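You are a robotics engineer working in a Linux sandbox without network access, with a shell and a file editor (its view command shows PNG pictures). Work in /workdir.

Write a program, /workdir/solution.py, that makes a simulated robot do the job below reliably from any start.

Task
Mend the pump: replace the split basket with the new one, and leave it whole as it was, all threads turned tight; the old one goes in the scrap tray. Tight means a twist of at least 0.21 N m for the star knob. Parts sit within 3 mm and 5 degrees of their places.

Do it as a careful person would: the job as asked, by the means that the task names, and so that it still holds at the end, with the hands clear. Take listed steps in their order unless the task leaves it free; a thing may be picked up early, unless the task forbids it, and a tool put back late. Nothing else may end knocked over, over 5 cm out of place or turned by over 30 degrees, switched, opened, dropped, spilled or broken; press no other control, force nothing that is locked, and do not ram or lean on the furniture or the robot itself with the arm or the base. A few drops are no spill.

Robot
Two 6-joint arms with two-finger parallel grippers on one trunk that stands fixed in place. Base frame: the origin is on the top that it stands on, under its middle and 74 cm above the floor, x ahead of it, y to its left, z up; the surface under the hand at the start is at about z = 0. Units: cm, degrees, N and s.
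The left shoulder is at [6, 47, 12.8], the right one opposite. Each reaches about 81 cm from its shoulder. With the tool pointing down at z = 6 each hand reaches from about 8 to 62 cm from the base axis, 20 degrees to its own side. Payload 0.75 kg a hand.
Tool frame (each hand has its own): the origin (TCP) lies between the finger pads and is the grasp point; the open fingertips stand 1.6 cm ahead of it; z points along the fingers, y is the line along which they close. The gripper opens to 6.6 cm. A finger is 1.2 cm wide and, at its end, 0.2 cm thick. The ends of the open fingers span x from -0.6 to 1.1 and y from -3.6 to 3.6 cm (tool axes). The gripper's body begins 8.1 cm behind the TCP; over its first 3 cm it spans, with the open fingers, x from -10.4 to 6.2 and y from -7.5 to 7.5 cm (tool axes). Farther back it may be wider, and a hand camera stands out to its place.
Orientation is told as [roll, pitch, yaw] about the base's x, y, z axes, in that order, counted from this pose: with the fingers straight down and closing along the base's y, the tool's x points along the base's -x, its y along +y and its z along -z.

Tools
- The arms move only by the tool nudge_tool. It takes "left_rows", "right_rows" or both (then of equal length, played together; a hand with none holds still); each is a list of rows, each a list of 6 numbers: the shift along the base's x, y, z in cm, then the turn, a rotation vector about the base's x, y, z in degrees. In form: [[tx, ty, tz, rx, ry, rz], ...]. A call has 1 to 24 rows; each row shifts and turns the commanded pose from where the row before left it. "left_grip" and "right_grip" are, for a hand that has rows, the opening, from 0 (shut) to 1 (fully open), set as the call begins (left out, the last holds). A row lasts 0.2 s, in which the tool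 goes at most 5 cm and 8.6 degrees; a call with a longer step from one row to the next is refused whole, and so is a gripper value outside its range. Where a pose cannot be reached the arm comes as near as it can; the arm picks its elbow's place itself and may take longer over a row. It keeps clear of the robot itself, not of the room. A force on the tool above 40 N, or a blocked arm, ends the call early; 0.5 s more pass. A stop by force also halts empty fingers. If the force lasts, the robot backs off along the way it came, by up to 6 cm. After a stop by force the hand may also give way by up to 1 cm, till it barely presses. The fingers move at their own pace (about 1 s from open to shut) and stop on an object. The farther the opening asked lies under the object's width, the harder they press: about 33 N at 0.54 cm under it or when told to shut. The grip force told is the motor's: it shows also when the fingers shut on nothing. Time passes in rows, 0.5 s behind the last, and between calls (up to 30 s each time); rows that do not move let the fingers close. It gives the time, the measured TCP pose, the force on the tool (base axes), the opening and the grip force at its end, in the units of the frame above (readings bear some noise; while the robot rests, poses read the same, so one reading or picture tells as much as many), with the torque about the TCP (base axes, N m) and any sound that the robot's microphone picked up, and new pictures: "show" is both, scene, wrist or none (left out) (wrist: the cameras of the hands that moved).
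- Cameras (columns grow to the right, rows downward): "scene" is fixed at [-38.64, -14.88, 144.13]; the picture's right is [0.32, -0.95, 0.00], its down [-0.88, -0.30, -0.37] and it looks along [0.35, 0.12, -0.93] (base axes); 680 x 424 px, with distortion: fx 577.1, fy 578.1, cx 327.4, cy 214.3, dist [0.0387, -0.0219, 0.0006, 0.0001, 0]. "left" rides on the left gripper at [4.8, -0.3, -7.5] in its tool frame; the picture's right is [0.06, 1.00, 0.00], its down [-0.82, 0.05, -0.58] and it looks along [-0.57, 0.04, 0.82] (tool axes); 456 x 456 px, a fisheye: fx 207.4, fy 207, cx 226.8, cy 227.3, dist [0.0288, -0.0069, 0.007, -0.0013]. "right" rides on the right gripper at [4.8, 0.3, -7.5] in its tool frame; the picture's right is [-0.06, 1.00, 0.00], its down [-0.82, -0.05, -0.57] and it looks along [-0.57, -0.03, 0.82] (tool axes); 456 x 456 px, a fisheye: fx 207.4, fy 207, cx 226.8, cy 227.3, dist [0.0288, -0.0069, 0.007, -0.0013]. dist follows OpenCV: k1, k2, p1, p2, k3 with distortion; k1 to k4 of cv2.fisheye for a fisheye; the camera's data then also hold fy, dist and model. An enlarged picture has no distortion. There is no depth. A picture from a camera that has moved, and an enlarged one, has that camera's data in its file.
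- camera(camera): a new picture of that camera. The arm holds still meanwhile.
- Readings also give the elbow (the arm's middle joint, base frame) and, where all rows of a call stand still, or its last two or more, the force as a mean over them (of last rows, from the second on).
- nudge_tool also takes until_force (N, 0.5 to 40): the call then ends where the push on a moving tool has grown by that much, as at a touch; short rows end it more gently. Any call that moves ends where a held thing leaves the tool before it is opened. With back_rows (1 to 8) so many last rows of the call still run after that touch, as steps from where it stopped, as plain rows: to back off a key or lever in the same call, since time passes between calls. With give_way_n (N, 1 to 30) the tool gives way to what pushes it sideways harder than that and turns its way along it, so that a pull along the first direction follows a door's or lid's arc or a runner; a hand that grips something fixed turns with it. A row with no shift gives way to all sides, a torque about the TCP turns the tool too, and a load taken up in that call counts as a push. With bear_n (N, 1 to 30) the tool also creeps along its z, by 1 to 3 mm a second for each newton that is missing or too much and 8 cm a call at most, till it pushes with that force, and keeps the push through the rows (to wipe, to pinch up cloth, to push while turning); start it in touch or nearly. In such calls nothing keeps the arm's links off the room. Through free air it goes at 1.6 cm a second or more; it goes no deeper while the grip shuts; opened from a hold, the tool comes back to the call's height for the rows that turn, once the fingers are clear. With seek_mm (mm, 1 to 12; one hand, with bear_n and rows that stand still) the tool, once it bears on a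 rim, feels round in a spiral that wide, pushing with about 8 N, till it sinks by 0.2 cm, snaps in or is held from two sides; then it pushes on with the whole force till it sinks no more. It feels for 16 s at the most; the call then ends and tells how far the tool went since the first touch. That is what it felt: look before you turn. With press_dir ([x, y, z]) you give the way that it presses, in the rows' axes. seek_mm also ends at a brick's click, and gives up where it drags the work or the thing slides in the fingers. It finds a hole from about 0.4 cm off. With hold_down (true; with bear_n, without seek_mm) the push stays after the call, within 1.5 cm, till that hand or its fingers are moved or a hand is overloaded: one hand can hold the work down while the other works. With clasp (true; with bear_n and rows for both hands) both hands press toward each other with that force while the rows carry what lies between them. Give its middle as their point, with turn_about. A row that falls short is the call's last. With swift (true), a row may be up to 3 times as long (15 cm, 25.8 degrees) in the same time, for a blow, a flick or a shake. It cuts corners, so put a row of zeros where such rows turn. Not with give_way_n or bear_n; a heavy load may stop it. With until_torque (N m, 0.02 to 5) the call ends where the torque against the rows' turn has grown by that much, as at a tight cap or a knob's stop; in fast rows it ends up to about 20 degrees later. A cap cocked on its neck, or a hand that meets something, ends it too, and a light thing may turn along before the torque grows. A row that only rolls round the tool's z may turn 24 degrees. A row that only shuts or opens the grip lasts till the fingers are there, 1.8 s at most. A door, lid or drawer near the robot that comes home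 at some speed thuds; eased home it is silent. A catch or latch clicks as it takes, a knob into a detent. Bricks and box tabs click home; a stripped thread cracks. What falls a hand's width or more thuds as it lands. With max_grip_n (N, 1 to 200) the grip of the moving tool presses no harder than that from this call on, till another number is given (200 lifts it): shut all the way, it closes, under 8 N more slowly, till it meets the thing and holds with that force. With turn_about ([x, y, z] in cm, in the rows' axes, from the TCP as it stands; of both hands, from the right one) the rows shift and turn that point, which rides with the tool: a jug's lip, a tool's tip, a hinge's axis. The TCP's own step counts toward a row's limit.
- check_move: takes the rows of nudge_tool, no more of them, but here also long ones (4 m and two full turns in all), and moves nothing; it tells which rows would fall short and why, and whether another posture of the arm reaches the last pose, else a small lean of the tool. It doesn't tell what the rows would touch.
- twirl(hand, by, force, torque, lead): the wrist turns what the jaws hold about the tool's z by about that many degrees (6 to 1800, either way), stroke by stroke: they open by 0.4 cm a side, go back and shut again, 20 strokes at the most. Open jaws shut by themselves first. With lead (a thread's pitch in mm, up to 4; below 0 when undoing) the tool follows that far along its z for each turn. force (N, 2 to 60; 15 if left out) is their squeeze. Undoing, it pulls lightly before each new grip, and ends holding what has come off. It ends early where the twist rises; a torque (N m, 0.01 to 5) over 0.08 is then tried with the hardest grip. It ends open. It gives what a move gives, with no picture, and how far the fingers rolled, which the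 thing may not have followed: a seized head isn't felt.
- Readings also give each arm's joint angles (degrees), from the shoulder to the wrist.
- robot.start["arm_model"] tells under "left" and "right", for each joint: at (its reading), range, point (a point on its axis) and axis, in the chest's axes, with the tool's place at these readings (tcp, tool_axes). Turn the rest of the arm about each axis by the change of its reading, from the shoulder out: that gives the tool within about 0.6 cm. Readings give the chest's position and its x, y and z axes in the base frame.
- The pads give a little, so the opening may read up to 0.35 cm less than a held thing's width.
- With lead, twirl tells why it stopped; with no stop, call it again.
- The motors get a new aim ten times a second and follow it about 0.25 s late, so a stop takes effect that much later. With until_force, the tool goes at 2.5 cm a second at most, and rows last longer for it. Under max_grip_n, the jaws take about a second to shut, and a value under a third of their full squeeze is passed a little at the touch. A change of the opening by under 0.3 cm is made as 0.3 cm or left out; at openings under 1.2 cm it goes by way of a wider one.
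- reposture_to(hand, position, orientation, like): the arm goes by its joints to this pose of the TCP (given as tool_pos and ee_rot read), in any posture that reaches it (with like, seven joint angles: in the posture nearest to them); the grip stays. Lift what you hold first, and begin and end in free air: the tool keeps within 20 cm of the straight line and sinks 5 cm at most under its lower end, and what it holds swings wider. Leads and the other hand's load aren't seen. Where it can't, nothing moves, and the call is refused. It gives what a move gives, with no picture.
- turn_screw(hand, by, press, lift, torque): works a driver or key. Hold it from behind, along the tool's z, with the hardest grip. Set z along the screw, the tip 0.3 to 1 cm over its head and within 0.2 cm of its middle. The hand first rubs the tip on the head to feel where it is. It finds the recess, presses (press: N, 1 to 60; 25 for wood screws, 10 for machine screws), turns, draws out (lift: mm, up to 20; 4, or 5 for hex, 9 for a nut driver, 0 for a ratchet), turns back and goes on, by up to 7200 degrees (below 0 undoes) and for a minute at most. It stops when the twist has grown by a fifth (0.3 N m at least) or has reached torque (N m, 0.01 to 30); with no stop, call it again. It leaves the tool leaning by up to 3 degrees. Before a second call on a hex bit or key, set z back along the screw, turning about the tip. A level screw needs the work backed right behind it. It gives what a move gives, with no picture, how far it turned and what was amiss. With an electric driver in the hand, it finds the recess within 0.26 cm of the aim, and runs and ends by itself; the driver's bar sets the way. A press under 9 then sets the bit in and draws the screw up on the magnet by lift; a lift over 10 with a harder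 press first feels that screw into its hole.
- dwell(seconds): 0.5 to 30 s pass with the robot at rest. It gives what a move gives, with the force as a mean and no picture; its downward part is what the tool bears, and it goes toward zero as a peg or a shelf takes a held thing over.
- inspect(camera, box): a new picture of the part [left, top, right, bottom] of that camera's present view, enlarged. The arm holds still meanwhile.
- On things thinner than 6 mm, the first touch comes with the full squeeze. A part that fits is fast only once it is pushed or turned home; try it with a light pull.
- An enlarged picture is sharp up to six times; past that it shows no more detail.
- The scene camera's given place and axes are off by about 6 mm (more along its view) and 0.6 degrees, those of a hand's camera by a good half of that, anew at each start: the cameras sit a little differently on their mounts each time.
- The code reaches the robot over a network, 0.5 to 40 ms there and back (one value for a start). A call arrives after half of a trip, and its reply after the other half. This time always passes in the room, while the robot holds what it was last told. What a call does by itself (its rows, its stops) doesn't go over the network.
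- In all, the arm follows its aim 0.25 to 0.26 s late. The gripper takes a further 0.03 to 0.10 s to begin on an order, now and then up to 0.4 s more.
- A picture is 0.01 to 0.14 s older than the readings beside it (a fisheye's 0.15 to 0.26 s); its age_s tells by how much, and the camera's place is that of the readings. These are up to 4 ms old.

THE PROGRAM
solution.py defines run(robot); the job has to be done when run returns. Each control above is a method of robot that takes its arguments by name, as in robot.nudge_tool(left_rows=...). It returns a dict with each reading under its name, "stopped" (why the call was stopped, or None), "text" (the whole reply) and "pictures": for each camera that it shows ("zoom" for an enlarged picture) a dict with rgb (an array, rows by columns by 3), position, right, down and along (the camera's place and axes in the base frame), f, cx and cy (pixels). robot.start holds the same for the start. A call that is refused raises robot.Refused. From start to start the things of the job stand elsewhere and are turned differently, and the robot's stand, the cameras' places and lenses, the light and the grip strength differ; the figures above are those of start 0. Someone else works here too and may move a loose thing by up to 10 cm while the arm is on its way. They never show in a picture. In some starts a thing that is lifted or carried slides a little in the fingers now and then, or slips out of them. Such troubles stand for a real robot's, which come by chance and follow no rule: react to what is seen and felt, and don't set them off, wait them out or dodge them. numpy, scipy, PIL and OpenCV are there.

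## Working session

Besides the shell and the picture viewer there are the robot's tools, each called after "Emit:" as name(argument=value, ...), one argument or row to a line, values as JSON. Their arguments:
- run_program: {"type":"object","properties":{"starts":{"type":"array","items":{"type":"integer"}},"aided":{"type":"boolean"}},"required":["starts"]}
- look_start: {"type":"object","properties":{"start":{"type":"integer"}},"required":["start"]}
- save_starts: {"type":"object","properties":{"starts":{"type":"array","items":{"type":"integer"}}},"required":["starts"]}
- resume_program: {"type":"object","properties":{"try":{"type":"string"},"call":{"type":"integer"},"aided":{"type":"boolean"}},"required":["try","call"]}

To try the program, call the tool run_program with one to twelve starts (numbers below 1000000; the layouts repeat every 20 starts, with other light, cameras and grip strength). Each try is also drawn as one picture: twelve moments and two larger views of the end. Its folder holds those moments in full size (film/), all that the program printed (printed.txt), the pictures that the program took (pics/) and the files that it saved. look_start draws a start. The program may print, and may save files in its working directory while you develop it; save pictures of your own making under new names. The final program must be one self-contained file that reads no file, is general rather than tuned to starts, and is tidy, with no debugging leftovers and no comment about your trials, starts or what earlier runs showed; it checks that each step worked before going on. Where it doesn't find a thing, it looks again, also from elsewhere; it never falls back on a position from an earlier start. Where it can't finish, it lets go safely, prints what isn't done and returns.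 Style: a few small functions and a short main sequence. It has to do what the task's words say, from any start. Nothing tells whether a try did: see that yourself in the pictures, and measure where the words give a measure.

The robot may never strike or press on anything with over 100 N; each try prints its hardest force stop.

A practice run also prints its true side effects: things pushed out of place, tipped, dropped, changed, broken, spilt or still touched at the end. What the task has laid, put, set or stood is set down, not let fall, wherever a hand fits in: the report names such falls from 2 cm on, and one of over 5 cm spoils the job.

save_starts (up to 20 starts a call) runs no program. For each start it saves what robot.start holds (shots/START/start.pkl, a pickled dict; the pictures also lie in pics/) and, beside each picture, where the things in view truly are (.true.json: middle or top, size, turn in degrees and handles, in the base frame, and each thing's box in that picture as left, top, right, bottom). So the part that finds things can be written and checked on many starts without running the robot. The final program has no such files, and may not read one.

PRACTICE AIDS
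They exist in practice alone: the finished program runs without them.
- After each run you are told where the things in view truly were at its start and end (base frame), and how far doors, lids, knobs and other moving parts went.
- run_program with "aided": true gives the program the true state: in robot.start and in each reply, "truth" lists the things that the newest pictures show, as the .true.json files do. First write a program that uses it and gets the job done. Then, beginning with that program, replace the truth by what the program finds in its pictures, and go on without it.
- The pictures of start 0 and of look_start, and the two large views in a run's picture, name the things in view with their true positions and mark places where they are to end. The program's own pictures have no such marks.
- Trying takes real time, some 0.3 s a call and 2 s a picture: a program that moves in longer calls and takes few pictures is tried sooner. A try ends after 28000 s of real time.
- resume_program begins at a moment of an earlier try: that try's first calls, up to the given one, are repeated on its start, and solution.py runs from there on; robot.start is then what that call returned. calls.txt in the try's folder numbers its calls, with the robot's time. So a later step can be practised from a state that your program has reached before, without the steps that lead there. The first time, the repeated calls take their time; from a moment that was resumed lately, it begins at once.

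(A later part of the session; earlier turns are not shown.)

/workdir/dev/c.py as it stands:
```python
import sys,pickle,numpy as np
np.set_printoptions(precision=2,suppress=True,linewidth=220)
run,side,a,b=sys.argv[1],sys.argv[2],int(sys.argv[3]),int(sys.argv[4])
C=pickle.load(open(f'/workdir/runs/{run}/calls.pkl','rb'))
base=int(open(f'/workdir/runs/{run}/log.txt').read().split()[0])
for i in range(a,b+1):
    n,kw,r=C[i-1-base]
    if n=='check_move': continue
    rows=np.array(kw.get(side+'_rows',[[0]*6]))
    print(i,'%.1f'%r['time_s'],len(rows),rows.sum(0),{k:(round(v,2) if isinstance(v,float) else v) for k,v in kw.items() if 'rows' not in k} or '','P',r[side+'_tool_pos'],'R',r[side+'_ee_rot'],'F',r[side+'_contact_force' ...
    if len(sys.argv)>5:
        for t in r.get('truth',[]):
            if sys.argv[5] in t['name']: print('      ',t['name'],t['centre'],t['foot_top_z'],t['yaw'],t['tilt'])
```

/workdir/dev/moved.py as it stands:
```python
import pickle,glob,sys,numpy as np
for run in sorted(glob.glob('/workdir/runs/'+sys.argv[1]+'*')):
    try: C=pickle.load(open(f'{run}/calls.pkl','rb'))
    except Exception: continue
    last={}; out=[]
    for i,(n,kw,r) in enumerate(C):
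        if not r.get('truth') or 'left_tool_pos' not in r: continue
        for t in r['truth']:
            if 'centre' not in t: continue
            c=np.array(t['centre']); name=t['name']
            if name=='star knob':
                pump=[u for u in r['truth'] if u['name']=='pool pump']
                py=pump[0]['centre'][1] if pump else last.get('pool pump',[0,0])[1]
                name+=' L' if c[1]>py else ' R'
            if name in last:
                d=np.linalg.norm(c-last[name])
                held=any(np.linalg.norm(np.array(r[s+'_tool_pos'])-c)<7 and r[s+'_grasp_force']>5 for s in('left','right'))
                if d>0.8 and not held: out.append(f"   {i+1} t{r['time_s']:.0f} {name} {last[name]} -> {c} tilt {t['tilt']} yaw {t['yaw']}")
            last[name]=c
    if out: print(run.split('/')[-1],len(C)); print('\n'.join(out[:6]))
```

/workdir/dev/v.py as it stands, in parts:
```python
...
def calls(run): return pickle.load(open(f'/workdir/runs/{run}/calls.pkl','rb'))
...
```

Emit:
run_program(
  starts=[20,21,22,23,24,25,26,27,28,29,30,31],
  aided=true,
)

```text
start 20: the program ran to its end; ended at 847 s after 645 calls; force stops 0; side effects: none; picture: runs/027_start20/film.png
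truly, at the start (base frame, cm): new basket middle [4.8, 16.5, 4.0], turned -175.0 degrees; strainer lid middle [16.0, -1.0, 14.4], turned -90.0 degrees; star knob middle [16.0, 5.8, 15.1], turned -90.0 degrees; star knob middle [16.0, -7.8, 15.1], turned -90.0 degrees; poolpump scrap top [10.4, -25.5, 0.4], turned -95.0 degrees; pool pump middle [26.4, -1.0, 7.3], turned -90.0 degrees; pool pump leaflet middle [39.7, 31.5, 13.3], turned -88.0 degrees; scrap tray middle [10.4, -25.5, 1.4], turned -95.0 degrees
truly, at the end (base frame, cm): strainer lid middle [15.9, -1.0, 14.4], turned -90.0 degrees; star knob middle [16.0, 5.8, 15.1], turned 57.0 degrees; star knob middle [16.0, -7.8, 15.1], turned 73.0 degrees; split basket middle [10.6, -25.5, 4.4], turned -75.0 degrees; poolpump scrap top [10.4, -25.5, 0.4], turned -95.0 degrees; pool pump leaflet middle [39.7, 31.5, 13.3], turned -88.0 degrees; scrap tray middle [10.4, -25.5, 1.4], turned -95.0 degrees; garden sliding door middle [41.7, 76.3, 39.4], slid to 125.0 (shut 0.0, open 125.0)
truly, parts that move: garden sliding door slides from 0 (shut) to 1250 (open) mm: 1250 at the start, 1250 to 1250 on the way, 1250 at the end
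The pump is mended.
t 847 cpu 23 calls 645 pics 60

start 21: the program ran to its end; ended at 838 s after 647 calls; force stops 0; side effects: none; picture: runs/027_start21/film.png
truly, at the start (base frame, cm): new basket middle [15.8, 19.9, 4.0], turned -2.0 degrees; strainer lid middle [16.0, -1.0, 14.4], turned -90.0 degrees; star knob middle [16.0, 5.8, 15.1], turned -90.0 degrees; star knob middle [16.0, -7.8, 15.1], turned -90.0 degrees; poolpump scrap top [21.5, -28.4, 0.4], turned -115.0 degrees; pool pump middle [26.4, -1.0, 7.3], turned -90.0 degrees; scrap tray middle [21.5, -28.4, 1.4], turned -115.0 degrees; pool pump leaflet middle [45.2, 32.8, 13.3], turned -91.0 degrees
truly, at the end (base frame, cm): strainer lid middle [15.9, -1.2, 14.4], turned -90.0 degrees; star knob middle [16.0, 5.8, 15.1], turned 60.0 degrees; star knob middle [16.0, -7.8, 15.1], turned 78.0 degrees; split basket middle [21.5, -28.2, 4.4], turned -106.0 degrees; poolpump scrap top [21.5, -28.3, 0.4], turned -115.0 degrees; pool pump leaflet middle [45.2, 32.8, 13.3], turned -91.0 degrees; scrap tray middle [21.5, -28.3, 1.4], turned -115.0 degrees; garden sliding door middle [41.7, 76.3, 39.4], slid to 125.0 (shut 0.0, open 125.0)
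truly, parts that move: garden sliding door slides from 0 (shut) to 1250 (open) mm: 1250 at the start, 1250 to 1250 on the way, 1250 at the end
The pump is mended.
t 838 cpu 22 calls 647 pics 60

start 22: the program ran to its end; ended at 845 s after 668 calls; force stops 0; side effects: none; picture: runs/027_start22/film.png
truly, at the start (base frame, cm): new basket middle [17.7, 25.3, 4.0], turned -154.0 degrees; strainer lid middle [16.0, 4.0, 14.4], turned -90.0 degrees; star knob middle [16.0, 10.8, 15.1], turned -90.0 degrees; star knob middle [16.0, -2.8, 15.1], turned -90.0 degrees; poolpump scrap top [21.4, -23.8, 0.4], turned -71.0 degrees; pool pump middle [26.4, 4.0, 7.3], turned -90.0 degrees; pool pump leaflet middle [46.3, 37.1, 13.3], turned -97.0 degrees; scrap tray middle [21.4, -23.8, 1.4], turned -71.0 degrees
truly, at the end (base frame, cm): strainer lid middle [16.1, 4.0, 14.4], turned -90.0 degrees; star knob middle [16.0, 10.8, 15.1], turned 59.0 degrees; star knob middle [16.0, -2.8, 15.1], turned 76.0 degrees; split basket middle [21.3, -23.7, 4.4], turned -121.0 degrees; poolpump scrap top [21.4, -23.8, 0.4], turned -71.0 degrees; pool pump leaflet middle [46.3, 37.1, 13.3], turned -97.0 degrees; scrap tray middle [21.4, -23.8, 1.4], turned -71.0 degrees; pool pump middle [26.4, 4.0, 7.3], turned -90.0 degrees
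The pump is mended.
t 845 cpu 22 calls 668 pics 58

start 23: the program ran to its end; ended at 818 s after 654 calls; force stops 0; side effects: none; picture: runs/027_start23/film.png
truly, at the start (base frame, cm): new basket middle [27.9, 27.8, 4.0], turned 133.0 degrees; strainer lid middle [26.0, 4.0, 14.4], turned -90.0 degrees; star knob middle [26.0, 10.8, 15.1], turned -90.0 degrees; star knob middle [26.0, -2.8, 15.1], turned -90.0 degrees; poolpump scrap top [33.8, -20.9, 0.4], turned -72.0 degrees; pool pump middle [36.4, 4.0, 7.3], turned -90.0 degrees; pool pump leaflet middle [55.1, 38.1, 13.3], turned -93.0 degrees; scrap tray middle [33.8, -20.9, 1.4], turned -72.0 degrees
truly, at the end (base frame, cm): strainer lid middle [26.0, 4.0, 14.4], turned -90.0 degrees; star knob middle [26.0, 10.8, 15.1], turned 136.0 degrees; star knob middle [26.0, -2.8, 15.1], turned 54.0 degrees; split basket middle [34.1, -20.6, 4.4], turned -120.0 degrees; poolpump scrap top [33.8, -20.9, 0.4], turned -72.0 degrees; scrap tray middle [33.8, -20.9, 1.4], turned -72.0 degrees; pool pump leaflet middle [55.1, 38.1, 13.3], turned -93.0 degrees
The pump is mended.
t 818 cpu 22 calls 654 pics 58

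start 24: the program ran to its end; ended at 508 s after 428 calls; force stops 0; side effects: none; picture: runs/027_start24/film.png
truly, at the start (base frame, cm): new basket middle [29.7, 30.3, 4.0], turned 27.0 degrees; strainer lid middle [26.0, 4.0, 14.4], turned -90.0 degrees; star knob middle [26.0, 10.8, 15.1], turned -90.0 degrees; star knob middle [26.0, -2.8, 15.1], turned -90.0 degrees; poolpump scrap top [39.5, -26.5, 0.4], turned -94.0 degrees; pool pump middle [36.4, 4.0, 7.3], turned -90.0 degrees; scrap tray middle [39.5, -26.5, 1.4], turned -94.0 degrees; pool pump leaflet middle [52.2, 38.8, 13.3], turned -75.0 degrees
truly, at the end (base frame, cm): new basket middle [25.9, 4.0, 10.7], turned -4.0 degrees; strainer lid middle [1.3, 15.0, 2.6], turned -180.0 degrees; star knob middle [16.7, 30.5, 1.8], turned 31.0 degrees; star knob middle [16.2, -20.5, 1.8], turned -29.0 degrees; split basket middle [39.9, -26.2, 4.4], turned -119.0 degrees; poolpump scrap top [39.5, -26.5, 0.4], turned -94.0 degrees; pool pump leaflet middle [52.2, 38.8, 13.3], turned -75.0 degrees; scrap tray middle [39.5, -26.5, 1.4], turned -94.0 degrees
Trouble: the left hand cannot get at the lid's place.
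Trouble: the left hand cannot get at the lid's place.
Trouble: the left hand cannot get at the lid's place.
Trouble: the left hand cannot get at the lid's place.
Trouble: the left hand cannot get at the lid's place.
Trouble: the left hand cannot get at the lid's place.
Trouble: the left hand cannot get at the lid's place.
Trouble: the left hand cannot get at the lid's place.
Trouble: the left hand cannot get at the lid's place.
Stopped: the lid could not be moved. Not done: fit the lid, fit the left star knob, fit the right star knob.
t 508 cpu 18 calls 428 pics 44

start 25: the program ran to its end; ended at 815 s after 658 calls; force stops 0; side effects: none; picture: runs/027_start25/film.png
truly, at the start (base frame, cm): new basket middle [9.5, 12.2, 4.0], turned -49.0 degrees; strainer lid middle [26.0, -6.0, 14.4], turned -90.0 degrees; star knob middle [26.0, 0.8, 15.1], turned -90.0 degrees; star knob middle [26.0, -12.8, 15.1], turned -90.0 degrees; poolpump scrap top [30.5, -37.9, 0.4], turned -74.0 degrees; garden sliding door middle [51.7, 71.3, 39.4], slid to 125.0 (shut 0.0, open 125.0); scrap tray middle [30.5, -37.9, 1.4], turned -74.0 degrees; pool pump middle [36.4, -6.0, 7.3], turned -90.0 degrees; pool pump leaflet middle [56.9, 27.7, 13.3], turned -92.0 degrees
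truly, at the end (base frame, cm): strainer lid middle [26.1, -6.0, 14.4], turned -90.0 degrees; star knob middle [26.0, 0.8, 15.1], turned 118.0 degrees; star knob middle [26.0, -12.8, 15.1], turned 116.0 degrees; split basket middle [31.1, -38.3, 4.4], turned -135.0 degrees; poolpump scrap top [30.5, -37.9, 0.4], turned -74.0 degrees; scrap tray middle [30.5, -37.9, 1.4], turned -74.0 degrees; pool pump leaflet middle [56.9, 27.7, 13.3], turned -92.0 degrees; pool pump middle [36.4, -6.0, 7.3], turned -90.0 degrees; garden sliding door middle [51.7, 71.3, 39.4], slid to 125.0 (shut 0.0, open 125.0)
truly, parts that move: garden sliding door slides from 0 (shut) to 1250 (open) mm: 1250 at the start, 1250 to 1250 on the way, 1250 at the end
The pump is mended.
t 815 cpu 22 calls 658 pics 58

start 26: the program ran to its end; ended at 832 s after 654 calls; force stops 0; side effects: none; picture: runs/027_start26/film.png
truly, at the start (base frame, cm): new basket middle [5.0, 11.5, 4.0], turned 180.0 degrees; strainer lid middle [21.0, -1.0, 14.4], turned -90.0 degrees; star knob middle [21.0, 5.8, 15.1], turned -90.0 degrees; star knob middle [21.0, -7.8, 15.1], turned -90.0 degrees; poolpump scrap top [25.5, -24.5, 0.4], turned -93.0 degrees; pool pump leaflet middle [42.7, 33.3, 13.3], turned -93.0 degrees; garden sliding door middle [46.7, 76.3, 39.4], slid to 125.0 (shut 0.0, open 125.0); scrap tray middle [25.5, -24.5, 1.4], turned -93.0 degrees; pool pump middle [31.4, -1.0, 7.3], turned -90.0 degrees
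truly, at the end (base frame, cm): strainer lid middle [21.0, -1.1, 14.4], turned -89.0 degrees; star knob middle [21.0, 5.8, 15.1], turned 56.0 degrees; star knob middle [21.0, -7.8, 15.1], turned 65.0 degrees; split basket middle [25.4, -24.2, 4.4], turned -120.0 degrees; poolpump scrap top [25.5, -24.5, 0.4], turned -93.0 degrees; pool pump leaflet middle [42.7, 33.3, 13.3], turned -93.0 degrees; scrap tray middle [25.5, -24.5, 1.4], turned -93.0 degrees; garden sliding door middle [46.7, 76.3, 39.4], slid to 125.0 (shut 0.0, open 125.0)
truly, parts that move: garden sliding door slides from 0 (shut) to 1250 (open) mm: 1250 at the start, 1250 to 1250 on the way, 1250 at the end
The pump is mended.
t 832 cpu 21 calls 654 pics 58

start 27: the program ran to its end; ended at 847 s after 680 calls; force stops 0; side effects: none; picture: runs/027_start27/film.png
truly, at the start (base frame, cm): new basket middle [12.7, 26.2, 4.0], turned 132.0 degrees; strainer lid middle [16.0, 4.0, 14.4], turned -90.0 degrees; star knob middle [16.0, 10.8, 15.1], turned -90.0 degrees; star knob middle [16.0, -2.8, 15.1], turned -90.0 degrees; poolpump scrap top [28.9, -28.5, 0.4], turned -100.0 degrees; pool pump middle [26.4, 4.0, 7.3], turned -90.0 degrees; pool pump leaflet middle [39.7, 36.2, 13.3], turned -78.0 degrees; scrap tray middle [28.9, -28.5, 1.4], turned -100.0 degrees
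truly, at the end (base frame, cm): strainer lid middle [16.0, 4.0, 14.4], turned -90.0 degrees; star knob middle [16.0, 10.8, 15.1], turned 58.0 degrees; star knob middle [16.0, -2.8, 15.1], turned 76.0 degrees; split basket middle [29.3, -28.0, 4.4], turned -134.0 degrees; poolpump scrap top [28.9, -28.5, 0.4], turned -100.0 degrees; pool pump leaflet middle [39.7, 36.2, 13.3], turned -78.0 degrees; scrap tray middle [28.9, -28.5, 1.4], turned -100.0 degrees; pool pump middle [26.4, 4.0, 7.3], turned -90.0 degrees
The pump is mended.
t 847 cpu 26 calls 680 pics 61

start 28: the program ran to its end; ended at 921 s after 733 calls; force stops 0; side effects: none; picture: runs/027_start28/film.png
truly, at the start (base frame, cm): new basket middle [27.8, 17.1, 4.0], turned 2.0 degrees; strainer lid middle [21.0, -6.0, 14.4], turned -90.0 degrees; star knob middle [21.0, 0.8, 15.1], turned -90.0 degrees; star knob middle [21.0, -12.8, 15.1], turned -90.0 degrees; poolpump scrap top [33.6, -27.5, 0.4], turned -112.0 degrees; pool pump middle [31.4, -6.0, 7.3], turned -90.0 degrees; scrap tray middle [33.6, -27.5, 1.4], turned -112.0 degrees; pool pump leaflet middle [52.7, 26.4, 13.3], turned -87.0 degrees
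truly, at the end (base frame, cm): strainer lid middle [21.1, -6.0, 14.4], turned -90.0 degrees; star knob middle [21.0, 0.8, 15.1], turned 74.0 degrees; star knob middle [21.0, -12.8, 15.1], turned 78.0 degrees; split basket middle [33.7, -27.4, 4.4], turned -124.0 degrees; poolpump scrap top [33.6, -27.5, 0.4], turned -112.0 degrees; scrap tray middle [33.6, -27.5, 1.4], turned -112.0 degrees; pool pump leaflet middle [52.7, 26.4, 13.3], turned -87.0 degrees; garden sliding door middle [46.7, 71.3, 39.4], slid to 125.0 (shut 0.0, open 125.0); pool pump middle [31.4, -6.0, 7.3], turned -90.0 degrees
truly, parts that move: garden sliding door slides from 0 (shut) to 1250 (open) mm: 1250 at the start, 1250 to 1250 on the way, 1250 at the end
Trouble: the lid slipped out of the fingers.
Trouble: the lid does not stay in sight.
Trouble: the lid does not stay in sight.
The pump is mended.
t 921 cpu 34 calls 733 pics 71

start 29: the program ran to its end; ended at 838 s after 664 calls; force stops 0; side effects: none; picture: runs/027_start29/film.png
truly, at the start (base frame, cm): new basket middle [27.0, 36.4, 4.0], turned -112.0 degrees; strainer lid middle [26.0, 9.0, 14.4], turned -90.0 degrees; star knob middle [26.0, 15.8, 15.1], turned -90.0 degrees; star knob middle [26.0, 2.2, 15.1], turned -90.0 degrees; poolpump scrap top [15.9, -12.1, 0.4], turned -104.0 degrees; pool pump middle [36.4, 9.0, 7.3], turned -90.0 degrees; pool pump leaflet middle [54.9, 41.7, 13.3], turned -88.0 degrees
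truly, at the end (base frame, cm): strainer lid middle [26.0, 9.1, 14.4], turned -91.0 degrees; star knob middle [26.0, 15.8, 15.1], turned 72.0 degrees; star knob middle [26.0, 2.2, 15.1], turned 126.0 degrees; split basket middle [16.1, -12.1, 4.4], turned -91.0 degrees; poolpump scrap top [15.9, -12.1, 0.4], turned -104.0 degrees; pool pump leaflet middle [54.9, 41.7, 13.3], turned -88.0 degrees; scrap tray middle [15.9, -12.1, 1.4], turned -104.0 degrees; pool pump middle [36.4, 9.0, 7.3], turned -90.0 degrees
The pump is mended.
t 838 cpu 22 calls 664 pics 58

start 30: the program ran to its end; ended at 916 s after 733 calls; force stops 0; side effects: none; picture: runs/027_start30/film.png
truly, at the start (base frame, cm): new basket middle [20.4, 20.5, 4.0], turned 70.0 degrees; strainer lid middle [26.0, 4.0, 14.4], turned -90.0 degrees; star knob middle [26.0, 10.8, 15.1], turned -90.0 degrees; star knob middle [26.0, -2.8, 15.1], turned -90.0 degrees; poolpump scrap top [15.1, -17.1, 0.4], turned -92.0 degrees; pool pump middle [36.4, 4.0, 7.3], turned -90.0 degrees; scrap tray middle [15.1, -17.1, 1.4], turned -92.0 degrees
truly, at the end (base frame, cm): strainer lid middle [26.0, 4.0, 14.4], turned -90.0 degrees; star knob middle [26.0, 10.8, 15.1], turned 123.0 degrees; star knob middle [26.0, -2.8, 15.1], turned -42.0 degrees; split basket middle [15.3, -17.1, 4.4], turned -107.0 degrees; poolpump scrap top [15.1, -17.1, 0.4], turned -92.0 degrees; pool pump leaflet middle [56.1, 39.1, 13.3], turned -81.0 degrees; scrap tray middle [15.1, -17.1, 1.4], turned -92.0 degrees
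Trouble: the fingers did not close on the right star knob.
The pump is mended.
t 916 cpu 33 calls 733 pics 72

start 31: the program ran to its end; ended at 810 s after 647 calls; force stops 0; side effects: none; picture: runs/027_start31/film.png
truly, at the start (base frame, cm): new basket middle [27.9, 24.0, 4.0], turned -50.0 degrees; strainer lid middle [21.0, -1.0, 14.4], turned -90.0 degrees; star knob middle [21.0, 5.8, 15.1], turned -90.0 degrees; star knob middle [21.0, -7.8, 15.1], turned -90.0 degrees; poolpump scrap top [24.3, -26.0, 0.4], turned -121.0 degrees; pool pump middle [31.4, -1.0, 7.3], turned -90.0 degrees; scrap tray middle [24.3, -26.0, 1.4], turned -121.0 degrees; pool pump leaflet middle [48.4, 33.0, 13.3], turned -91.0 degrees
truly, at the end (base frame, cm): strainer lid middle [21.1, -1.0, 14.4], turned -90.0 degrees; star knob middle [21.0, 5.8, 15.1], turned 55.0 degrees; star knob middle [21.0, -7.8, 15.1], turned 68.0 degrees; split basket middle [24.3, -25.8, 4.4], turned -121.0 degrees; poolpump scrap top [24.3, -26.0, 0.4], turned -121.0 degrees; pool pump leaflet middle [48.4, 33.0, 13.3], turned -91.0 degrees; scrap tray middle [24.3, -26.0, 1.4], turned -121.0 degrees; garden sliding door middle [46.7, 76.3, 39.4], slid to 125.0 (shut 0.0, open 125.0)
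truly, parts that move: garden sliding door slides from 0 (shut) to 1250 (open) mm: 1250 at the start, 1250 to 1250 on the way, 1250 at the end
The pump is mended.
t 810 cpu 20 calls 647 pics 58
```

```bash
cd /workdir && python3 dev/moved.py 027 | cut -c1-150; grep -n "lid" runs/027_start24/log.txt | grep -v TRUE | cut -c1-200 | head -30; grep -A8 "STEP 6" runs/027_start24/log.txt | cut -c1-250; echo; grep -A60 -m1 "FAILED" runs/027_start28/log.txt | cut -c1-170
```

```text
027_start24 428
   407 t487 strainer lid [ 2.6 21.2  2.6] -> [ 2.2 19.1  2.6] tilt 0 yaw -180.0
   408 t488 strainer lid [ 2.2 19.1  2.6] -> [ 1.3 15.   2.6] tilt 0 yaw -180.0
027_start28 733
   422 t505 strainer lid [  0.  -21.8   5.7] -> [ -2.3 -25.7   2.6] tilt 0 yaw -103.0
027_start29 664
   289 t366 star knob L [37.7 28.  22.4] -> [17.6 24.4  1.8] tilt 0 yaw -180.0
   290 t367 star knob L [37.1 27.7  6.6] -> [17.6 24.4  1.8] tilt 0 yaw -180.0
   291 t368 star knob L [37.1 27.7  6.5] -> [17.6 24.4  1.8] tilt 0 yaw -180.0
   292 t368 star knob L [37.4 27.7  3. ] -> [17.6 24.4  1.8] tilt 0 yaw -180.0
   293 t369 star knob L [37.5 27.7  2.6] -> [17.6 24.4  1.8] tilt 0 yaw -180.0
   294 t370 star knob L [37.6 27.8  2.2] -> [17.6 24.4  1.8] tilt 0 yaw -180.0
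027_start30 733
   547 t661 star knob R [ 33.4 -22.1   1.8] -> [ 27.  -25.9   2.5] tilt 146 yaw -43.0
   548 t662 star knob R [ 27.  -25.9   2.5] -> [ 25.7 -26.2   1.8] tilt 180 yaw -42.0
21:  50  68.2 free_place left lid
270: 304 377.5 === STEP 3 take off the lid
271: 307 383.0 free_place left lid
273: 316 390.8 transfer left lid
274: 316 390.8   take left lid
275: 316 390.8     approach left lid
278: 320 395.2       measure left lid -> (25.45 3.62 11.80 y-1 t0.1) 1.00 pic28 d [ 0.    0.    0.    0.1  -0.04  0.12]
284: 326 400.4     measure left lid -> (25.45 3.52 19.62 y-1 t0.2) 0.97 pic29 d [ 0.11  0.01  0.03  0.02 -0.1  -0.14]
288: 329 406.6     measure left lid -> (2.05 21.26 4.86 y-90 t0.6) 0.81 pic30 d [-0.   -0.   -0.01  0.09  0.4  -0.04]
298: 338 413.9     locate lid pic31 1 [0.89] (2.02 20.72 0.13 y-90 t0.0) tilt 0
368: 403 481.2 === STEP 6 fit the lid
369: 403 481.2 transfer left lid
370: 403 481.2   take left lid
371: 403 481.2     approach left lid
373: 408 487.7       locate lid pic43 1 [0.02] False
374: 408 487.7       find lid
375: 408 487.7         locate lid pic43 18 [0.95 0.95 0.66 0.42] (0.69 14.42 0.05 y-91 t0.0) tilt 0
377: 408 487.7       FAILED easiest the left hand cannot get at the lid's place
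378: 408 487.7       FAILED approach the left hand cannot get at the lid's place
379: 408 487.7     FAILED take the left hand cannot get at the lid's place
380: 410 491.9   take left lid
381: 410 491.9     approach left lid
382: 410 491.9       FAILED easiest the left hand cannot get at the lid's place
383: 410 491.9       FAILED approach the left hand cannot get at the lid's place
384: 410 491.9     FAILED take the left hand cannot get at the lid's place
385: 412 493.3   take left lid
386: 412 493.3     approach left lid
387: 412 493.3       FAILED easiest the left hand cannot get at the lid's place
388: 412 493.3       FAILED approach the left hand cannot get at the lid's place
389: 412 493.3     FAILED take the left hand cannot get at the lid's place
 403 481.2 === STEP 6 fit the lid
 403 481.2 transfer left lid
 403 481.2   take left lid
 403 481.2     approach left lid
 404 481.2       easiest -> (2.02 20.72 0.13 y-90 t0.0) (-0.00 0.00 5.35 y0 t0.0) tool (2.02 20.72 5.48 y-90 t0.0) q [ 99.  -7. 133.  -1.  53.   8.]
 408 487.7       locate lid pic43 1 [0.02] False
 408 487.7       find lid
 408 487.7         locate lid pic43 18 [0.95 0.95 0.66 0.42] (0.69 14.42 0.05 y-91 t0.0) tilt 0
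 408 487.7          TRUE strainer lid [1.3, 15.0, 2.6] foot 0.0 yaw -180.0 tilt 0

 189 247.8   FAILED easiest the right hand cannot get at the right star knob's place
 190 247.8   easiest -> (16.80 -24.80 0.00 y150 t0.0) (-0.00 0.00 3.80 y0 t0.0) tool (16.80 -24.80 3.80 y150 t0.0) q [ 64.  -8. 139.  -4.  48. -83.]
 190 247.8 transfer right right star knob
 190 247.8   take right right star knob
 190 247.8     approach right right star knob
 191 247.8       easiest -> (20.18 -12.08 13.30 y1 t0.0) (-0.00 0.00 3.80 y0 t0.0) tool (20.18 -12.08 17.10 y1 t0.0) q [68.  4. 96. -3. 79. 70.]
 194 251.7       see_pump -> True q0.95 pic22 tool (0.08 -6.69 21.33 y-0 t0.4)
 194 251.7       measure right right star knob -> (20.19 -12.08 13.23 y0 t0.0) 0.85 pic22 d [ 0.02  0.   -0.07  0.03 -0.   -1.17]
 195 252.8     settle ->  e [ 0.05 -0.01  0.15 -0.05  0.13  0.18]
 198 255.0     settle ->  e [-0.   -0.02 -0.11  0.02 -0.01  0.1 ]
 199 256.1     close_on ->  w 2.82 (-0.04 -6.80 17.00 y-1 t0.1)
 199 256.1     unscrew right right star knob (20.17 -12.08 17.10 y0 t0.0)
 200 258.2       roll ->  by 180 q6 -109 M -0.18
 201 259.0       shift -> -0.00 
 202 259.7       shift -> 0.00 
 204 262.8       roll ->  by -180 q6 70 M 0.12
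 205 263.5       settle ->  e [-0.01 -0.01 -0.02 -0.21 -0.09 -0.37]
 206 264.7       close_on ->  w 2.82 (-0.05 -6.81 17.18 y-1 t0.2)
 206 264.7          TRUE star knob [21.0, -12.8, 15.1] foot 13.3 yaw 89.0 tilt 0
 207 266.8       roll ->  by 180 q6 -108 M -0.08
 208 267.5       shift -> 0.00 
 209 268.3       shift -> 0.00 
 211 271.3       roll ->  by -180 q6 71 M 0.08
 211 271.3       settle ->  e [-0.03 -0.01 -0.25 -0.18 -0.    0.7 ]
 212 272.5       close_on ->  w 2.82 (-0.06 -6.79 16.90 y-1 t0.1)
 212 272.5          TRUE star knob [21.0, -12.8, 15.2] foot 13.4 yaw -91.0 tilt 0
 213 274.6       roll ->  by 180 q6 -108 M -0.09
 214 275.4       shift -> 0.00 
 215 276.1       shift -> -0.00 
 217 279.4       roll ->  by -180 q6 70 M 0.11
 218 280.2       settle ->  e [-0.03  0.08  0.25  0.13 -0.1  -0.48]
 219 281.3       close_on ->  w 2.82 (0.01 -6.82 17.61 y-3 t0.4)
 219 281.3          TRUE star knob [21.0, -12.8, 15.2] foot 13.4 yaw 88.0 tilt 0
 220 283.5       roll ->  by 180 q6 -107 M -0.12
 221 284.2       shift -> 0.01 
 222 284.9       shift -> 0.00 
 224 288.0       roll ->  by -180 q6 72 M 0.08
 225 288.7       settle ->  e [ 0.05  0.04  0.16  0.25 -0.3  -0.24]
 226 289.9       close_on ->  w 2.82 (0.01 -6.82 17.38 y-4 t0.3)
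 226 289.9          TRUE star knob [21.0, -12.8, 15.3] foot 13.5 yaw -93.0 tilt 0
 227 292.0       roll ->  by 180 q6 -106 M -0.14
 228 292.7       shift -> -0.00 
 229 293.5       shift -> 0.00 
 231 296.6       roll ->  by -180 q6 73 M 0.10
 232 297.3       settle ->  e [-0.04 -0.    0.18  0.26 -0.1  -0.1 ]
 233 298.4       close_on ->  w 2.82 (-0.07 -6.83 17.56 y-4 t0.2)
 233 298.4          TRUE star knob [21.0, -12.8, 15.3] foot 13.5 yaw 87.0 tilt 0
 234 300.6       roll ->  by 180 q6 -106 M -0.10
 235 301.3       shift -> -0.00 
 236 302.0       shift -> 0.00 
 238 305.1       roll ->  by -180 q6 73 M 0.13
 238 305.1       settle ->  e [0.12 0.01 0.   0.29 0.09 0.35]
 239 306.2       close_on ->  w 2.82 (0.13 -6.82 17.40 y-4 t0.3)
 239 306.2          TRUE star knob [21.0, -12.8, 15.4] foot 13.6 yaw -94.0 tilt 0
 240 308.4       roll ->  by 180 q6 -106 M -0.12
 241 309.1       shift -> -0.00 
 242 309.8       shift -> 0.00 
 244 312.9       roll ->  by -180 q6 73 M 0.05
 244 312.9       settle ->  e [ 0.02 -0.05 -0.11  0.18  0.1   0.76]
 245 314.0       close_on ->  w 2.82 (0.01 -6.81 17.34 y-4 t0.3)
 245 314.0          TRUE star knob [21.0, -12.8, 15.4] foot 13.6 yaw 86.0 tilt 0
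```

```bash
cd /workdir && grep -B6 -A50 -m1 "slipped" runs/027_start28/log.txt | cut -c1-170 | grep -v TRUE; python3 dev/c.py 027_start28 right 417 423 lid | cut -c1-200; grep -n "locate\|easiest\|FAILED" runs/027_start30/log.txt | tail -22 | cut -c1-190
```

```text
 419 500.9     settle ->  e [0.02 0.05 0.14 0.24 0.11 0.14]
 420 502.1     close_on ->  w 1.32 (-20.90 -15.52 5.42 y89 t0.5)
 421 503.0     shift -> 3.09 
 422 505.3     !! stopped stopped in row 7 (right hand): the held thing left the tool; the commanded pose is now the measured one
 422 505.3     !! heard: thud
 422 505.3     FAILED take the lid slipped out of the fingers
 424 507.2   take right lid
 424 507.2     approach right lid
 425 507.2       easiest -> (-0.54 -21.38 -0.06 y90 t0.0) (-0.00 0.00 5.35 y0 t0.0) tool (-0.54 -21.38 5.29 y90 t0.0) q [104.  -6. 134.  -3.  52.  17.]
 427 509.7       locate lid pic44 1 [0.02] False
 427 509.7       find lid
 427 509.7         locate lid pic44 18 [0.65 0.65 0.53 0.53] (-2.88 -25.43 -0.09 y-0 t0.0) tilt 0
 428 509.7       easiest -> (-2.88 -25.43 -0.09 y-0 t0.0) (-0.00 0.00 5.35 y0 t0.0) tool (-2.88 -25.43 5.26 y-0 t0.0) q [112. -12. 140.  -3.  52. 115.]
 432 518.4       locate lid pic45 1 [0.62] False
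 432 518.4       find lid
 432 518.4         locate lid pic45 18 [0.68 0.62 0.57 0.57] (-2.92 -25.46 -0.08 y-24 t0.0) tilt 0
 433 518.4       easiest -> (-2.92 -25.46 -0.08 y-24 t0.0) (-0.00 0.00 5.35 y0 t0.0) tool (-2.92 -25.46 5.27 y-24 t0.0) q [112. -12. 140.  -3.  52. 140.]
 435 521.8       locate lid pic46 1 [0.63] False
 435 521.8       find lid
 435 521.8         locate lid pic46 6 [0.65 0.64 0.57 0.54] (-2.89 -25.42 -0.09 y0 t0.0) tilt 0
 436 521.8       easiest -> (-2.89 -25.42 -0.09 y0 t0.0) (-0.00 0.00 5.35 y0 t0.0) tool (-2.89 -25.42 5.26 y0 t0.0) q [112. -12. 140.  -3.  52. 115.]
 438 524.4       locate lid pic47 1 [0.63] False
 438 524.4       find lid
 438 524.4         locate lid pic47 18 [0.68 0.63 0.56 0.56] (-2.88 -25.45 -0.04 y-24 t0.0) tilt 0
 439 524.4       easiest -> (-2.88 -25.45 -0.04 y-24 t0.0) (-0.00 0.00 5.35 y0 t0.0) tool (-2.88 -25.45 5.31 y-24 t0.0) q [112. -12. 140.  -3.  52. 140.]
 441 527.8       locate lid pic48 1 [0.63] False
 441 527.8       find lid
 441 527.8         locate lid pic48 6 [0.68 0.63 0.56 0.56] (-2.89 -25.43 -0.09 y-0 t0.0) tilt 0
 442 527.8       easiest -> (-2.89 -25.43 -0.09 y-0 t0.0) (-0.00 0.00 5.35 y0 t0.0) tool (-2.89 -25.43 5.26 y-0 t0.0) q [112. -12. 140.  -3.  52. 115.]
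 444 530.4       locate lid pic49 1 [0.62] False
 444 530.4       find lid
 444 530.4         locate lid pic49 18 [0.68 0.62 0.57 0.57] (-2.91 -25.45 -0.06 y-25 t0.0) tilt 0
 444 530.4       FAILED approach the lid does not stay in sight
 444 530.4     FAILED take the lid does not stay in sight
 446 534.8   take right lid
 446 534.8     approach right lid
 447 534.8       easiest -> (-2.91 -25.45 -0.06 y-25 t0.0) (-0.00 0.00 5.35 y0 t0.0) tool (-2.91 -25.45 5.29 y-25 t0.0) q [112. -12. 140.  -3.  52. 140.]
 449 537.3       locate lid pic50 1 [0.64] False
 449 537.3       find lid
 449 537.3         locate lid pic50 6 [0.68 0.63 0.58 0.57] (-2.89 -25.47 -0.07 y-0 t0.0) tilt 0
 450 537.3       easiest -> (-2.89 -25.47 -0.07 y-0 t0.0) (-0.00 0.00 5.35 y0 t0.0) tool (-2.89 -25.47 5.28 y-0 t0.0) q [112. -12. 140.  -3.  52. 115.]
 452 539.9       locate lid pic51 1 [0.64] False
 452 539.9       find lid
 452 539.9         locate lid pic51 18 [0.66 0.64 0.56 0.54] (-2.92 -25.42 -0.06 y-25 t0.0) tilt 0
 453 539.9       easiest -> (-2.92 -25.42 -0.06 y-25 t0.0) (-0.00 0.00 5.35 y0 t0.0) tool (-2.92 -25.42 5.29 y-25 t0.0) q [112. -12. 140.  -3.  52. 140.]
 455 543.3       locate lid pic52 1 [0.62] False
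 455 543.3       find lid
 455 543.3         locate lid pic52 6 [0.69 0.62 0.56 0.56] (-2.89 -25.45 -0.07 y-0 t0.0) tilt 0
 456 543.3       easiest -> (-2.89 -25.45 -0.07 y-0 t0.0) (-0.00 0.00 5.35 y0 t0.0) tool (-2.89 -25.45 5.28 y-0 t0.0) q [112. -12. 140.  -3.  52. 115.]
 458 546.0       locate lid pic53 1 [0.63] False
 458 546.0       find lid
 458 546.0         locate lid pic53 18 [0.68 0.62 0.56 0.56] (-2.89 -25.45 -0.06 y-24 t0.0) tilt 0
 459 546.0       easiest -> (-2.89 -25.45 -0.06 y-24 t0.0) (-0.00 0.00 5.35 y0 t0.0) tool (-2.89 -25.45 5.29 y-24 t0.0) q [112. -12. 140.  -3.  52. 140.]
 461 549.4       locate lid pic54 1 [0.62] False
 461 549.4       find lid
417 499.4 1 [-0.14  0.56  0.18  0.59  0.16 -0.23]  P [0.5, -20.92, 4.89] R [-2.6, -1.0, 89.3] F [1.4, -6.3, -1.1] M [0.06, -0.05, 0.07] w 3.74 
       strainer lid [0.2, -21.6, 2.6] [0.0, 5.2] -1.0 0
528: 571 693.3     FAILED easiest the right hand cannot get at the right star knob's place
529: 571 693.3     FAILED easiest the right hand cannot get at the right star knob's place
530: 571 693.3     FAILED easiest the right hand cannot get at the right star knob's place
531: 571 693.3     FAILED easiest the right hand cannot get at the right star knob's place
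532: 571 693.3     FAILED easiest the right hand cannot get at the right star knob's place
533: 571 693.3     FAILED easiest the right hand cannot get at the right star knob's place
534: 571 693.3     FAILED easiest the right hand cannot get at the right star knob's place
535: 571 693.3     FAILED easiest the right hand cannot get at the right star knob's place
536: 571 693.3     FAILED easiest the right hand cannot get at the right star knob's place
537: 571 693.3     FAILED easiest the right hand cannot get at the right star knob's place
538: 571 693.3     FAILED easiest the right hand cannot get at the right star knob's place
539: 572 693.3     easiest -> (39.60 -21.90 1.52 y90 t90.0) (0.49 -0.01 -0.01 y90 t37.1) tool (39.91 -21.89 1.91 y0 t52.9) q [  54.   18.  130. -102.   39.  139.]
551: 587 715.0     locate right star knob pic60 1 [0.98] (39.61 -22.02 1.42 y89 t90.0) tilt 90
554: 588 715.0       easiest -> (39.61 -22.02 1.42 y89 t90.0) (2.36 0.00 2.48 y-90 t53.0) tool (42.99 -22.08 1.97 y-1 t37.0) q [ 27.  49.  60.  12. 102.  27.]
555: 592 722.8       locate right star knob pic61 2 [0.87 0.66] (39.48 -22.28 1.23 y89 t90.0) tilt 90
565: 605 738.7     FAILED easiest the right hand cannot get at the right star knob's place
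566: 605 738.7     FAILED easiest the right hand cannot get at the right star knob's place
567: 606 738.7     easiest -> (-4.40 -16.80 0.00 y150 t0.0) (2.47 0.00 2.39 y-90 t51.2) tool (-4.56 -17.08 3.42 y60 t51.2) q [138.   7. 143. -82.  50. 141.]
579: 618 753.1     locate right star knob pic66 1 [0.66] (-4.37 -16.55 0.12 y148 t0.0) tilt 0
582: 619 753.1       easiest -> (-4.37 -16.55 0.12 y148 t0.0) (-0.00 0.00 3.80 y0 t0.0) tool (-4.37 -16.55 3.92 y148 t0.0) q [109.   5. 123.  -5.  51. -38.]
583: 623 762.2       locate right star knob pic67 1 [0.83] (-4.25 -16.61 0.07 y149 t0.0) tilt 0
594: 630 768.8       easiest -> (24.43 -1.84 13.30 y-178 t0.0) (0.09 0.00 3.59 y-0 t0.6) tool (24.38 -1.85 16.89 y-178 t0.6) q [  68.   27.   63.   -4.   89. -114.]Traceback (most recent call last):
  File "/workdir/dev/c.py", line 13, in <module>
    if sys.argv[5] in t['name']: print('      ',t['name'],t['centre'],t['foot_top_z'],t['yaw'],t['tilt'])
                                                                      ~^^^^^^^^^^^^^^
KeyError: 'foot_top_z'
```

```bash
cd /workdir && sed -i "s/if sys.argv\[5\] in t\['name'\]:/if sys.argv[5] in t['name'] and 'foot_top_z' in t:/" dev/c.py && python3 dev/c.py 027_start28 right 420 423 "r lid" | cut -c1-200; grep -l "slipped" runs/*/printed.txt; python3 - <<'EOF'
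import pickle
C=pickle.load(open('/workdir/runs/027_start28/calls.pkl','rb'))
print(C[421][2]['text'][:600])
EOF
for r in $(grep -l "slipped" runs/*/log.txt); do echo $r; grep -B4 -A1 -m1 "slipped" $r | cut -c1-150; grep -B400 -m1 slipped $r | grep STEP | tail -1; done
```

```text
420 502.1 1 [0. 0. 0. 0. 0. 0.] {'right_grip': 0.0} P [0.31, -20.85, 5.28] R [-2.2, -1.7, 89.7] F [0.7, 1.6, 3.8] M [-0.14, -0.19, -0.12] w 1.32 
       strainer lid [0.1, -21.6, 2.6] [0.0, 5.2] -1.0 0
421 503.0 2 [-0.03  0.44  3.75  1.54  0.16 -0.35]  P [0.29, -20.97, 8.37] R [-2.5, -1.6, 89.8] F [-0.4, 0.0, -6.7] M [0.08, 0.03, 0.02] w 1.32 
       strainer lid [0.0, -21.8, 5.7] [3.1, 8.3] 0.0 0
422 505.3 7 [ 0.03  0.11 15.98  0.04 -0.7  -2.  ]  P [0.3, -20.25, 22.4] R [-3.1, -2.0, 88.2] F [-0.5, 2.7, 2.3] M [-0.09, 0.01, 0.02] w 0.0 STOP
       strainer lid [-2.3, -25.7, 2.6] [0.0, 5.2] -103.0 0
423 506.5 1 [0. 0. 0. 0. 0. 0.] {'right_grip': 0.53} P [0.28, -20.27, 22.4] R [-3.0, -2.0, 88.2] F [-0.7, -0.6, 0.4] M [0.06, -0.06, -0.07] w 3.5 
       strainer lid [-2.3, -25.7, 2.6] [0.0, 5.2] -103.0 0
runs/022_start12/printed.txt
runs/025_start14/printed.txt
runs/025_start5/printed.txt
runs/027_start28/printed.txt
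time_s: 505.3
left_tool_pos: [23.12, 38.13, 32.03]
left_ee_rot: [-0.5, 1.5, 0.1]
left_contact_force: [2.0, -1.7, 2.4]
left_moment: [0.1, 0.1, 0.08]
left_width: 4.05
left_grasp_force: 0.1
left_joint angles: [26.3, -27.7, 0.0, 98.5, 1.2, 110.3, 26.7]
left_elbow: [-1.81, 50.81, 42.09]
right_tool_pos: [0.3, -20.25, 22.4]
right_ee_rot: [-3.1, -2.0, 88.2]
right_contact_force: [-0.5, 2.7, 2.3]
right_moment: [-0.09, 0.01, 0.02]
right_width: 0.0
right_grasp_force: 22.6
right_joint angles: [104.5, -16.9, 0.0, 108.6, -3.5, 87.3, 16.5]
right_elbow: [6.8, -49.91, 43.22]
right joints allow a turn about the 
runs/022_start12/log.txt
 247 284.0 TRIAL (0, -0.1) above 0.54 dt 4.8 [-0.29 -0.54 -0.17 -0.74  0.68 -0.7 ] [0.9, -5.2, 1.9] roll 0.06
 247 284.0    TRUE star knob [26.1, 16.0, 15.7] foot 13.9 yaw 56.0 tilt 1
 248 285.3 !! stopped stopped in row 1 (left hand): the held thing left the tool; the commanded pose is now the measured one
 248 285.3 !! heard: thud
 248 285.3 FAILED shift the left star knob slipped out of the fingers
   0   0.0 === STEP 0 test
runs/025_start14/log.txt
 387 449.9     settle ->  e [-0.02 -0.03  0.14  0.08  0.03  0.23]
 388 451.0     close_on ->  w 1.33 (-24.04 16.87 5.69 y-121 t0.1)
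 389 451.7     shift -> 2.85 
 390 452.9     !! stopped stopped in row 1 (left hand): the held thing left the tool; the commanded pose is now the measured one
 390 452.9     FAILED take the lid slipped out of the fingers
 392 455.9   take left lid
 377 439.4 === STEP 6 fit the lid
runs/025_start5/log.txt
 302 370.7     close_on ->  w 1.33 (-0.00 0.06 17.12 y0 t0.3)
 302 370.7        TRUE strainer lid [25.9, -6.0, 14.4] foot 11.8 yaw -90.0 tilt 0
 303 371.4     shift -> 2.60 
 304 372.8     !! stopped stopped in row 2 (right hand): the held thing left the tool; the commanded pose is now the measured one
 304 372.8     FAILED take the lid slipped out of the fingers
 306 374.8   take right lid
 285 352.0 === STEP 3 take off the lid
runs/027_start28/log.txt
 420 502.1        TRUE strainer lid [0.1, -21.6, 2.6] foot 0.0 yaw -1.0 tilt 0
 421 503.0     shift -> 3.09 
 422 505.3     !! stopped stopped in row 7 (right hand): the held thing left the tool; the commanded pose is now the measured one
 422 505.3     !! heard: thud
 422 505.3     FAILED take the lid slipped out of the fingers
 424 507.2   take right lid
 407 484.3 === STEP 6 fit the lid
```

```bash
cd /workdir && python3 dev/c.py 022_start12 left 244 250 "knob" | cut -c1-200 | grep -v ", 2\.[0-9], 15.1"; grep -c TRIAL runs/022_start12/log.txt; python3 - <<'EOF'
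import pickle,glob,numpy as np
# in-hand creep: truth of held thing relative to tool along the carry
for run in sorted(glob.glob('/workdir/runs/02[57]_*')):
    L=[l for l in open(run+'/log.txt') if 'see_load -> True' in l]
    v=np.array([[float(x) for x in l.split('[')[1].split(']')[0].split()] for l in L])
    v=v[abs(v[:,3:]).max(1)<25]
    print(run[-11:],abs(v).max(0).round(2))
EOF
```

```text
244 278.5 1 [-0.18  0.29 -0.92  0.51  0.26  0.4 ]  P [26.35, 16.34, 18.49] R [2.8, -7.5, 58.6] F [1.6, -3.0, 2.7] M [0.04, 0.13, -0.04] w 2.81 
       star knob [26.1, 15.8, 16.4] [14.5, 18.2] 89.0 0
245 279.2 1 [-0.08 -0.04 -0.57 -0.04  0.35  0.06]  P [26.36, 16.4, 18.42] R [2.5, -7.4, 58.7] F [1.8, -3.2, 12.0] M [0.3, 0.07, -0.07] w 2.81 
       star knob [26.0, 15.9, 16.3] [14.5, 18.1] 90.0 1
246 281.6 9 [  0.     0.     0.     1.23  12.95 -89.05]  P [26.53, 16.28, 17.96] R [6.5, 3.5, -29.8] F [-1.5, 2.3, -1.8] M [-0.43, -0.37, 0.07] w 2.81 
       star knob [26.1, 15.8, 15.8] [13.7, 17.9] 1.0 8
247 284.0 9 [  0.     0.     0.    -1.23 -12.95  89.05]  P [26.04, 15.9, 17.72] R [3.1, -6.4, 57.9] F [0.9, -5.2, 1.9] M [-0.2, 0.02, -0.1] w 2.77 
       star knob [26.1, 16.0, 15.7] [13.9, 17.6] 56.0 1
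248 285.3 1 [ 0.08 -0.15  2.65 -1.51 -0.85 -0.38]  P [26.25, 16.26, 19.46] R [3.3, -7.0, 58.6] F [0.7, -1.3, -0.6] M [0.0, -0.14, 0.04] w 0.0 STOP
       star knob [4.9, 14.8, 1.7] [-0.4, 3.8] 92.0 88
249 286.2 2 [ 0.05 -0.11  5.38 -0.32 -0.13 -0.2 ]  P [26.27, 16.16, 24.37] R [3.3, -7.0, 58.6] F [-4.9, 4.0, -3.7] M [-0.09, -0.03, 0.04] w 0.0 
       star knob [5.1, 14.6, 1.5] [-0.7, 3.7] 90.0 90
250 288.5 9 [ -3.49  22.54   7.1   -8.23   7.97 -58.96]  P [23.1, 38.37, 32.28] R [0.0, 3.6, -0.6] F [3.1, -2.5, 3.1] M [0.0, -0.12, 0.11] w 0.0 
       star knob [5.1, 14.6, 1.5] [-0.7, 3.7] 90.0 90
13
025_start12 [0.16 0.03 0.47 0.3  4.36 0.63]
025_start13 [0.17 0.03 0.54 0.33 4.1  0.62]
025_start14 [0.12 0.02 0.31 0.48 4.26 0.38]
025_start15 [0.36 0.02 0.24 0.37 1.18 0.39]
025_start16 [0.18 0.03 0.42 0.88 2.78 0.4 ]
025_start17 [0.12 0.03 0.25 0.38 1.36 0.47]
025_start18 [0.08 0.04 0.58 0.39 1.09 0.58]
/025_start2 [0.16 0.02 0.43 0.32 3.7  0.41]
/025_start5 [0.1  0.02 0.43 0.3  2.61 0.42]
/025_start7 [0.18 0.03 0.43 0.27 3.73 0.28]
/025_start8 [0.25 0.02 0.44 0.93 5.97 0.7 ]
/025_start9 [0.23 0.03 0.3  0.28 2.11 0.8 ]
027_start20 [0.13 0.03 0.36 0.23 0.94 0.39]
027_start21 [0.12 0.03 0.4  0.44 3.08 0.27]
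027_start22 [0.13 0.04 0.41 0.45 4.11 0.48]
027_start23 [0.1  0.03 0.37 0.29 1.71 0.2 ]
027_start24 [0.14 0.04 0.52 0.32 4.38 0.29]
027_start25 [0.34 0.01 0.76 0.3  3.43 0.62]
027_start26 [0.11 0.02 0.26 0.21 1.37 0.37]
027_start27 [0.27 0.05 0.31 0.35 1.37 0.63]
027_start28 [0.15 0.03 0.36 0.34 2.05 0.54]
027_start29 [0.11 0.01 0.52 0.38 5.7  0.6 ]
027_start30 [0.12 0.03 0.32 0.24 2.47 0.34]
027_start31 [0.17 0.03 0.63 0.52 3.07 0.42]
```

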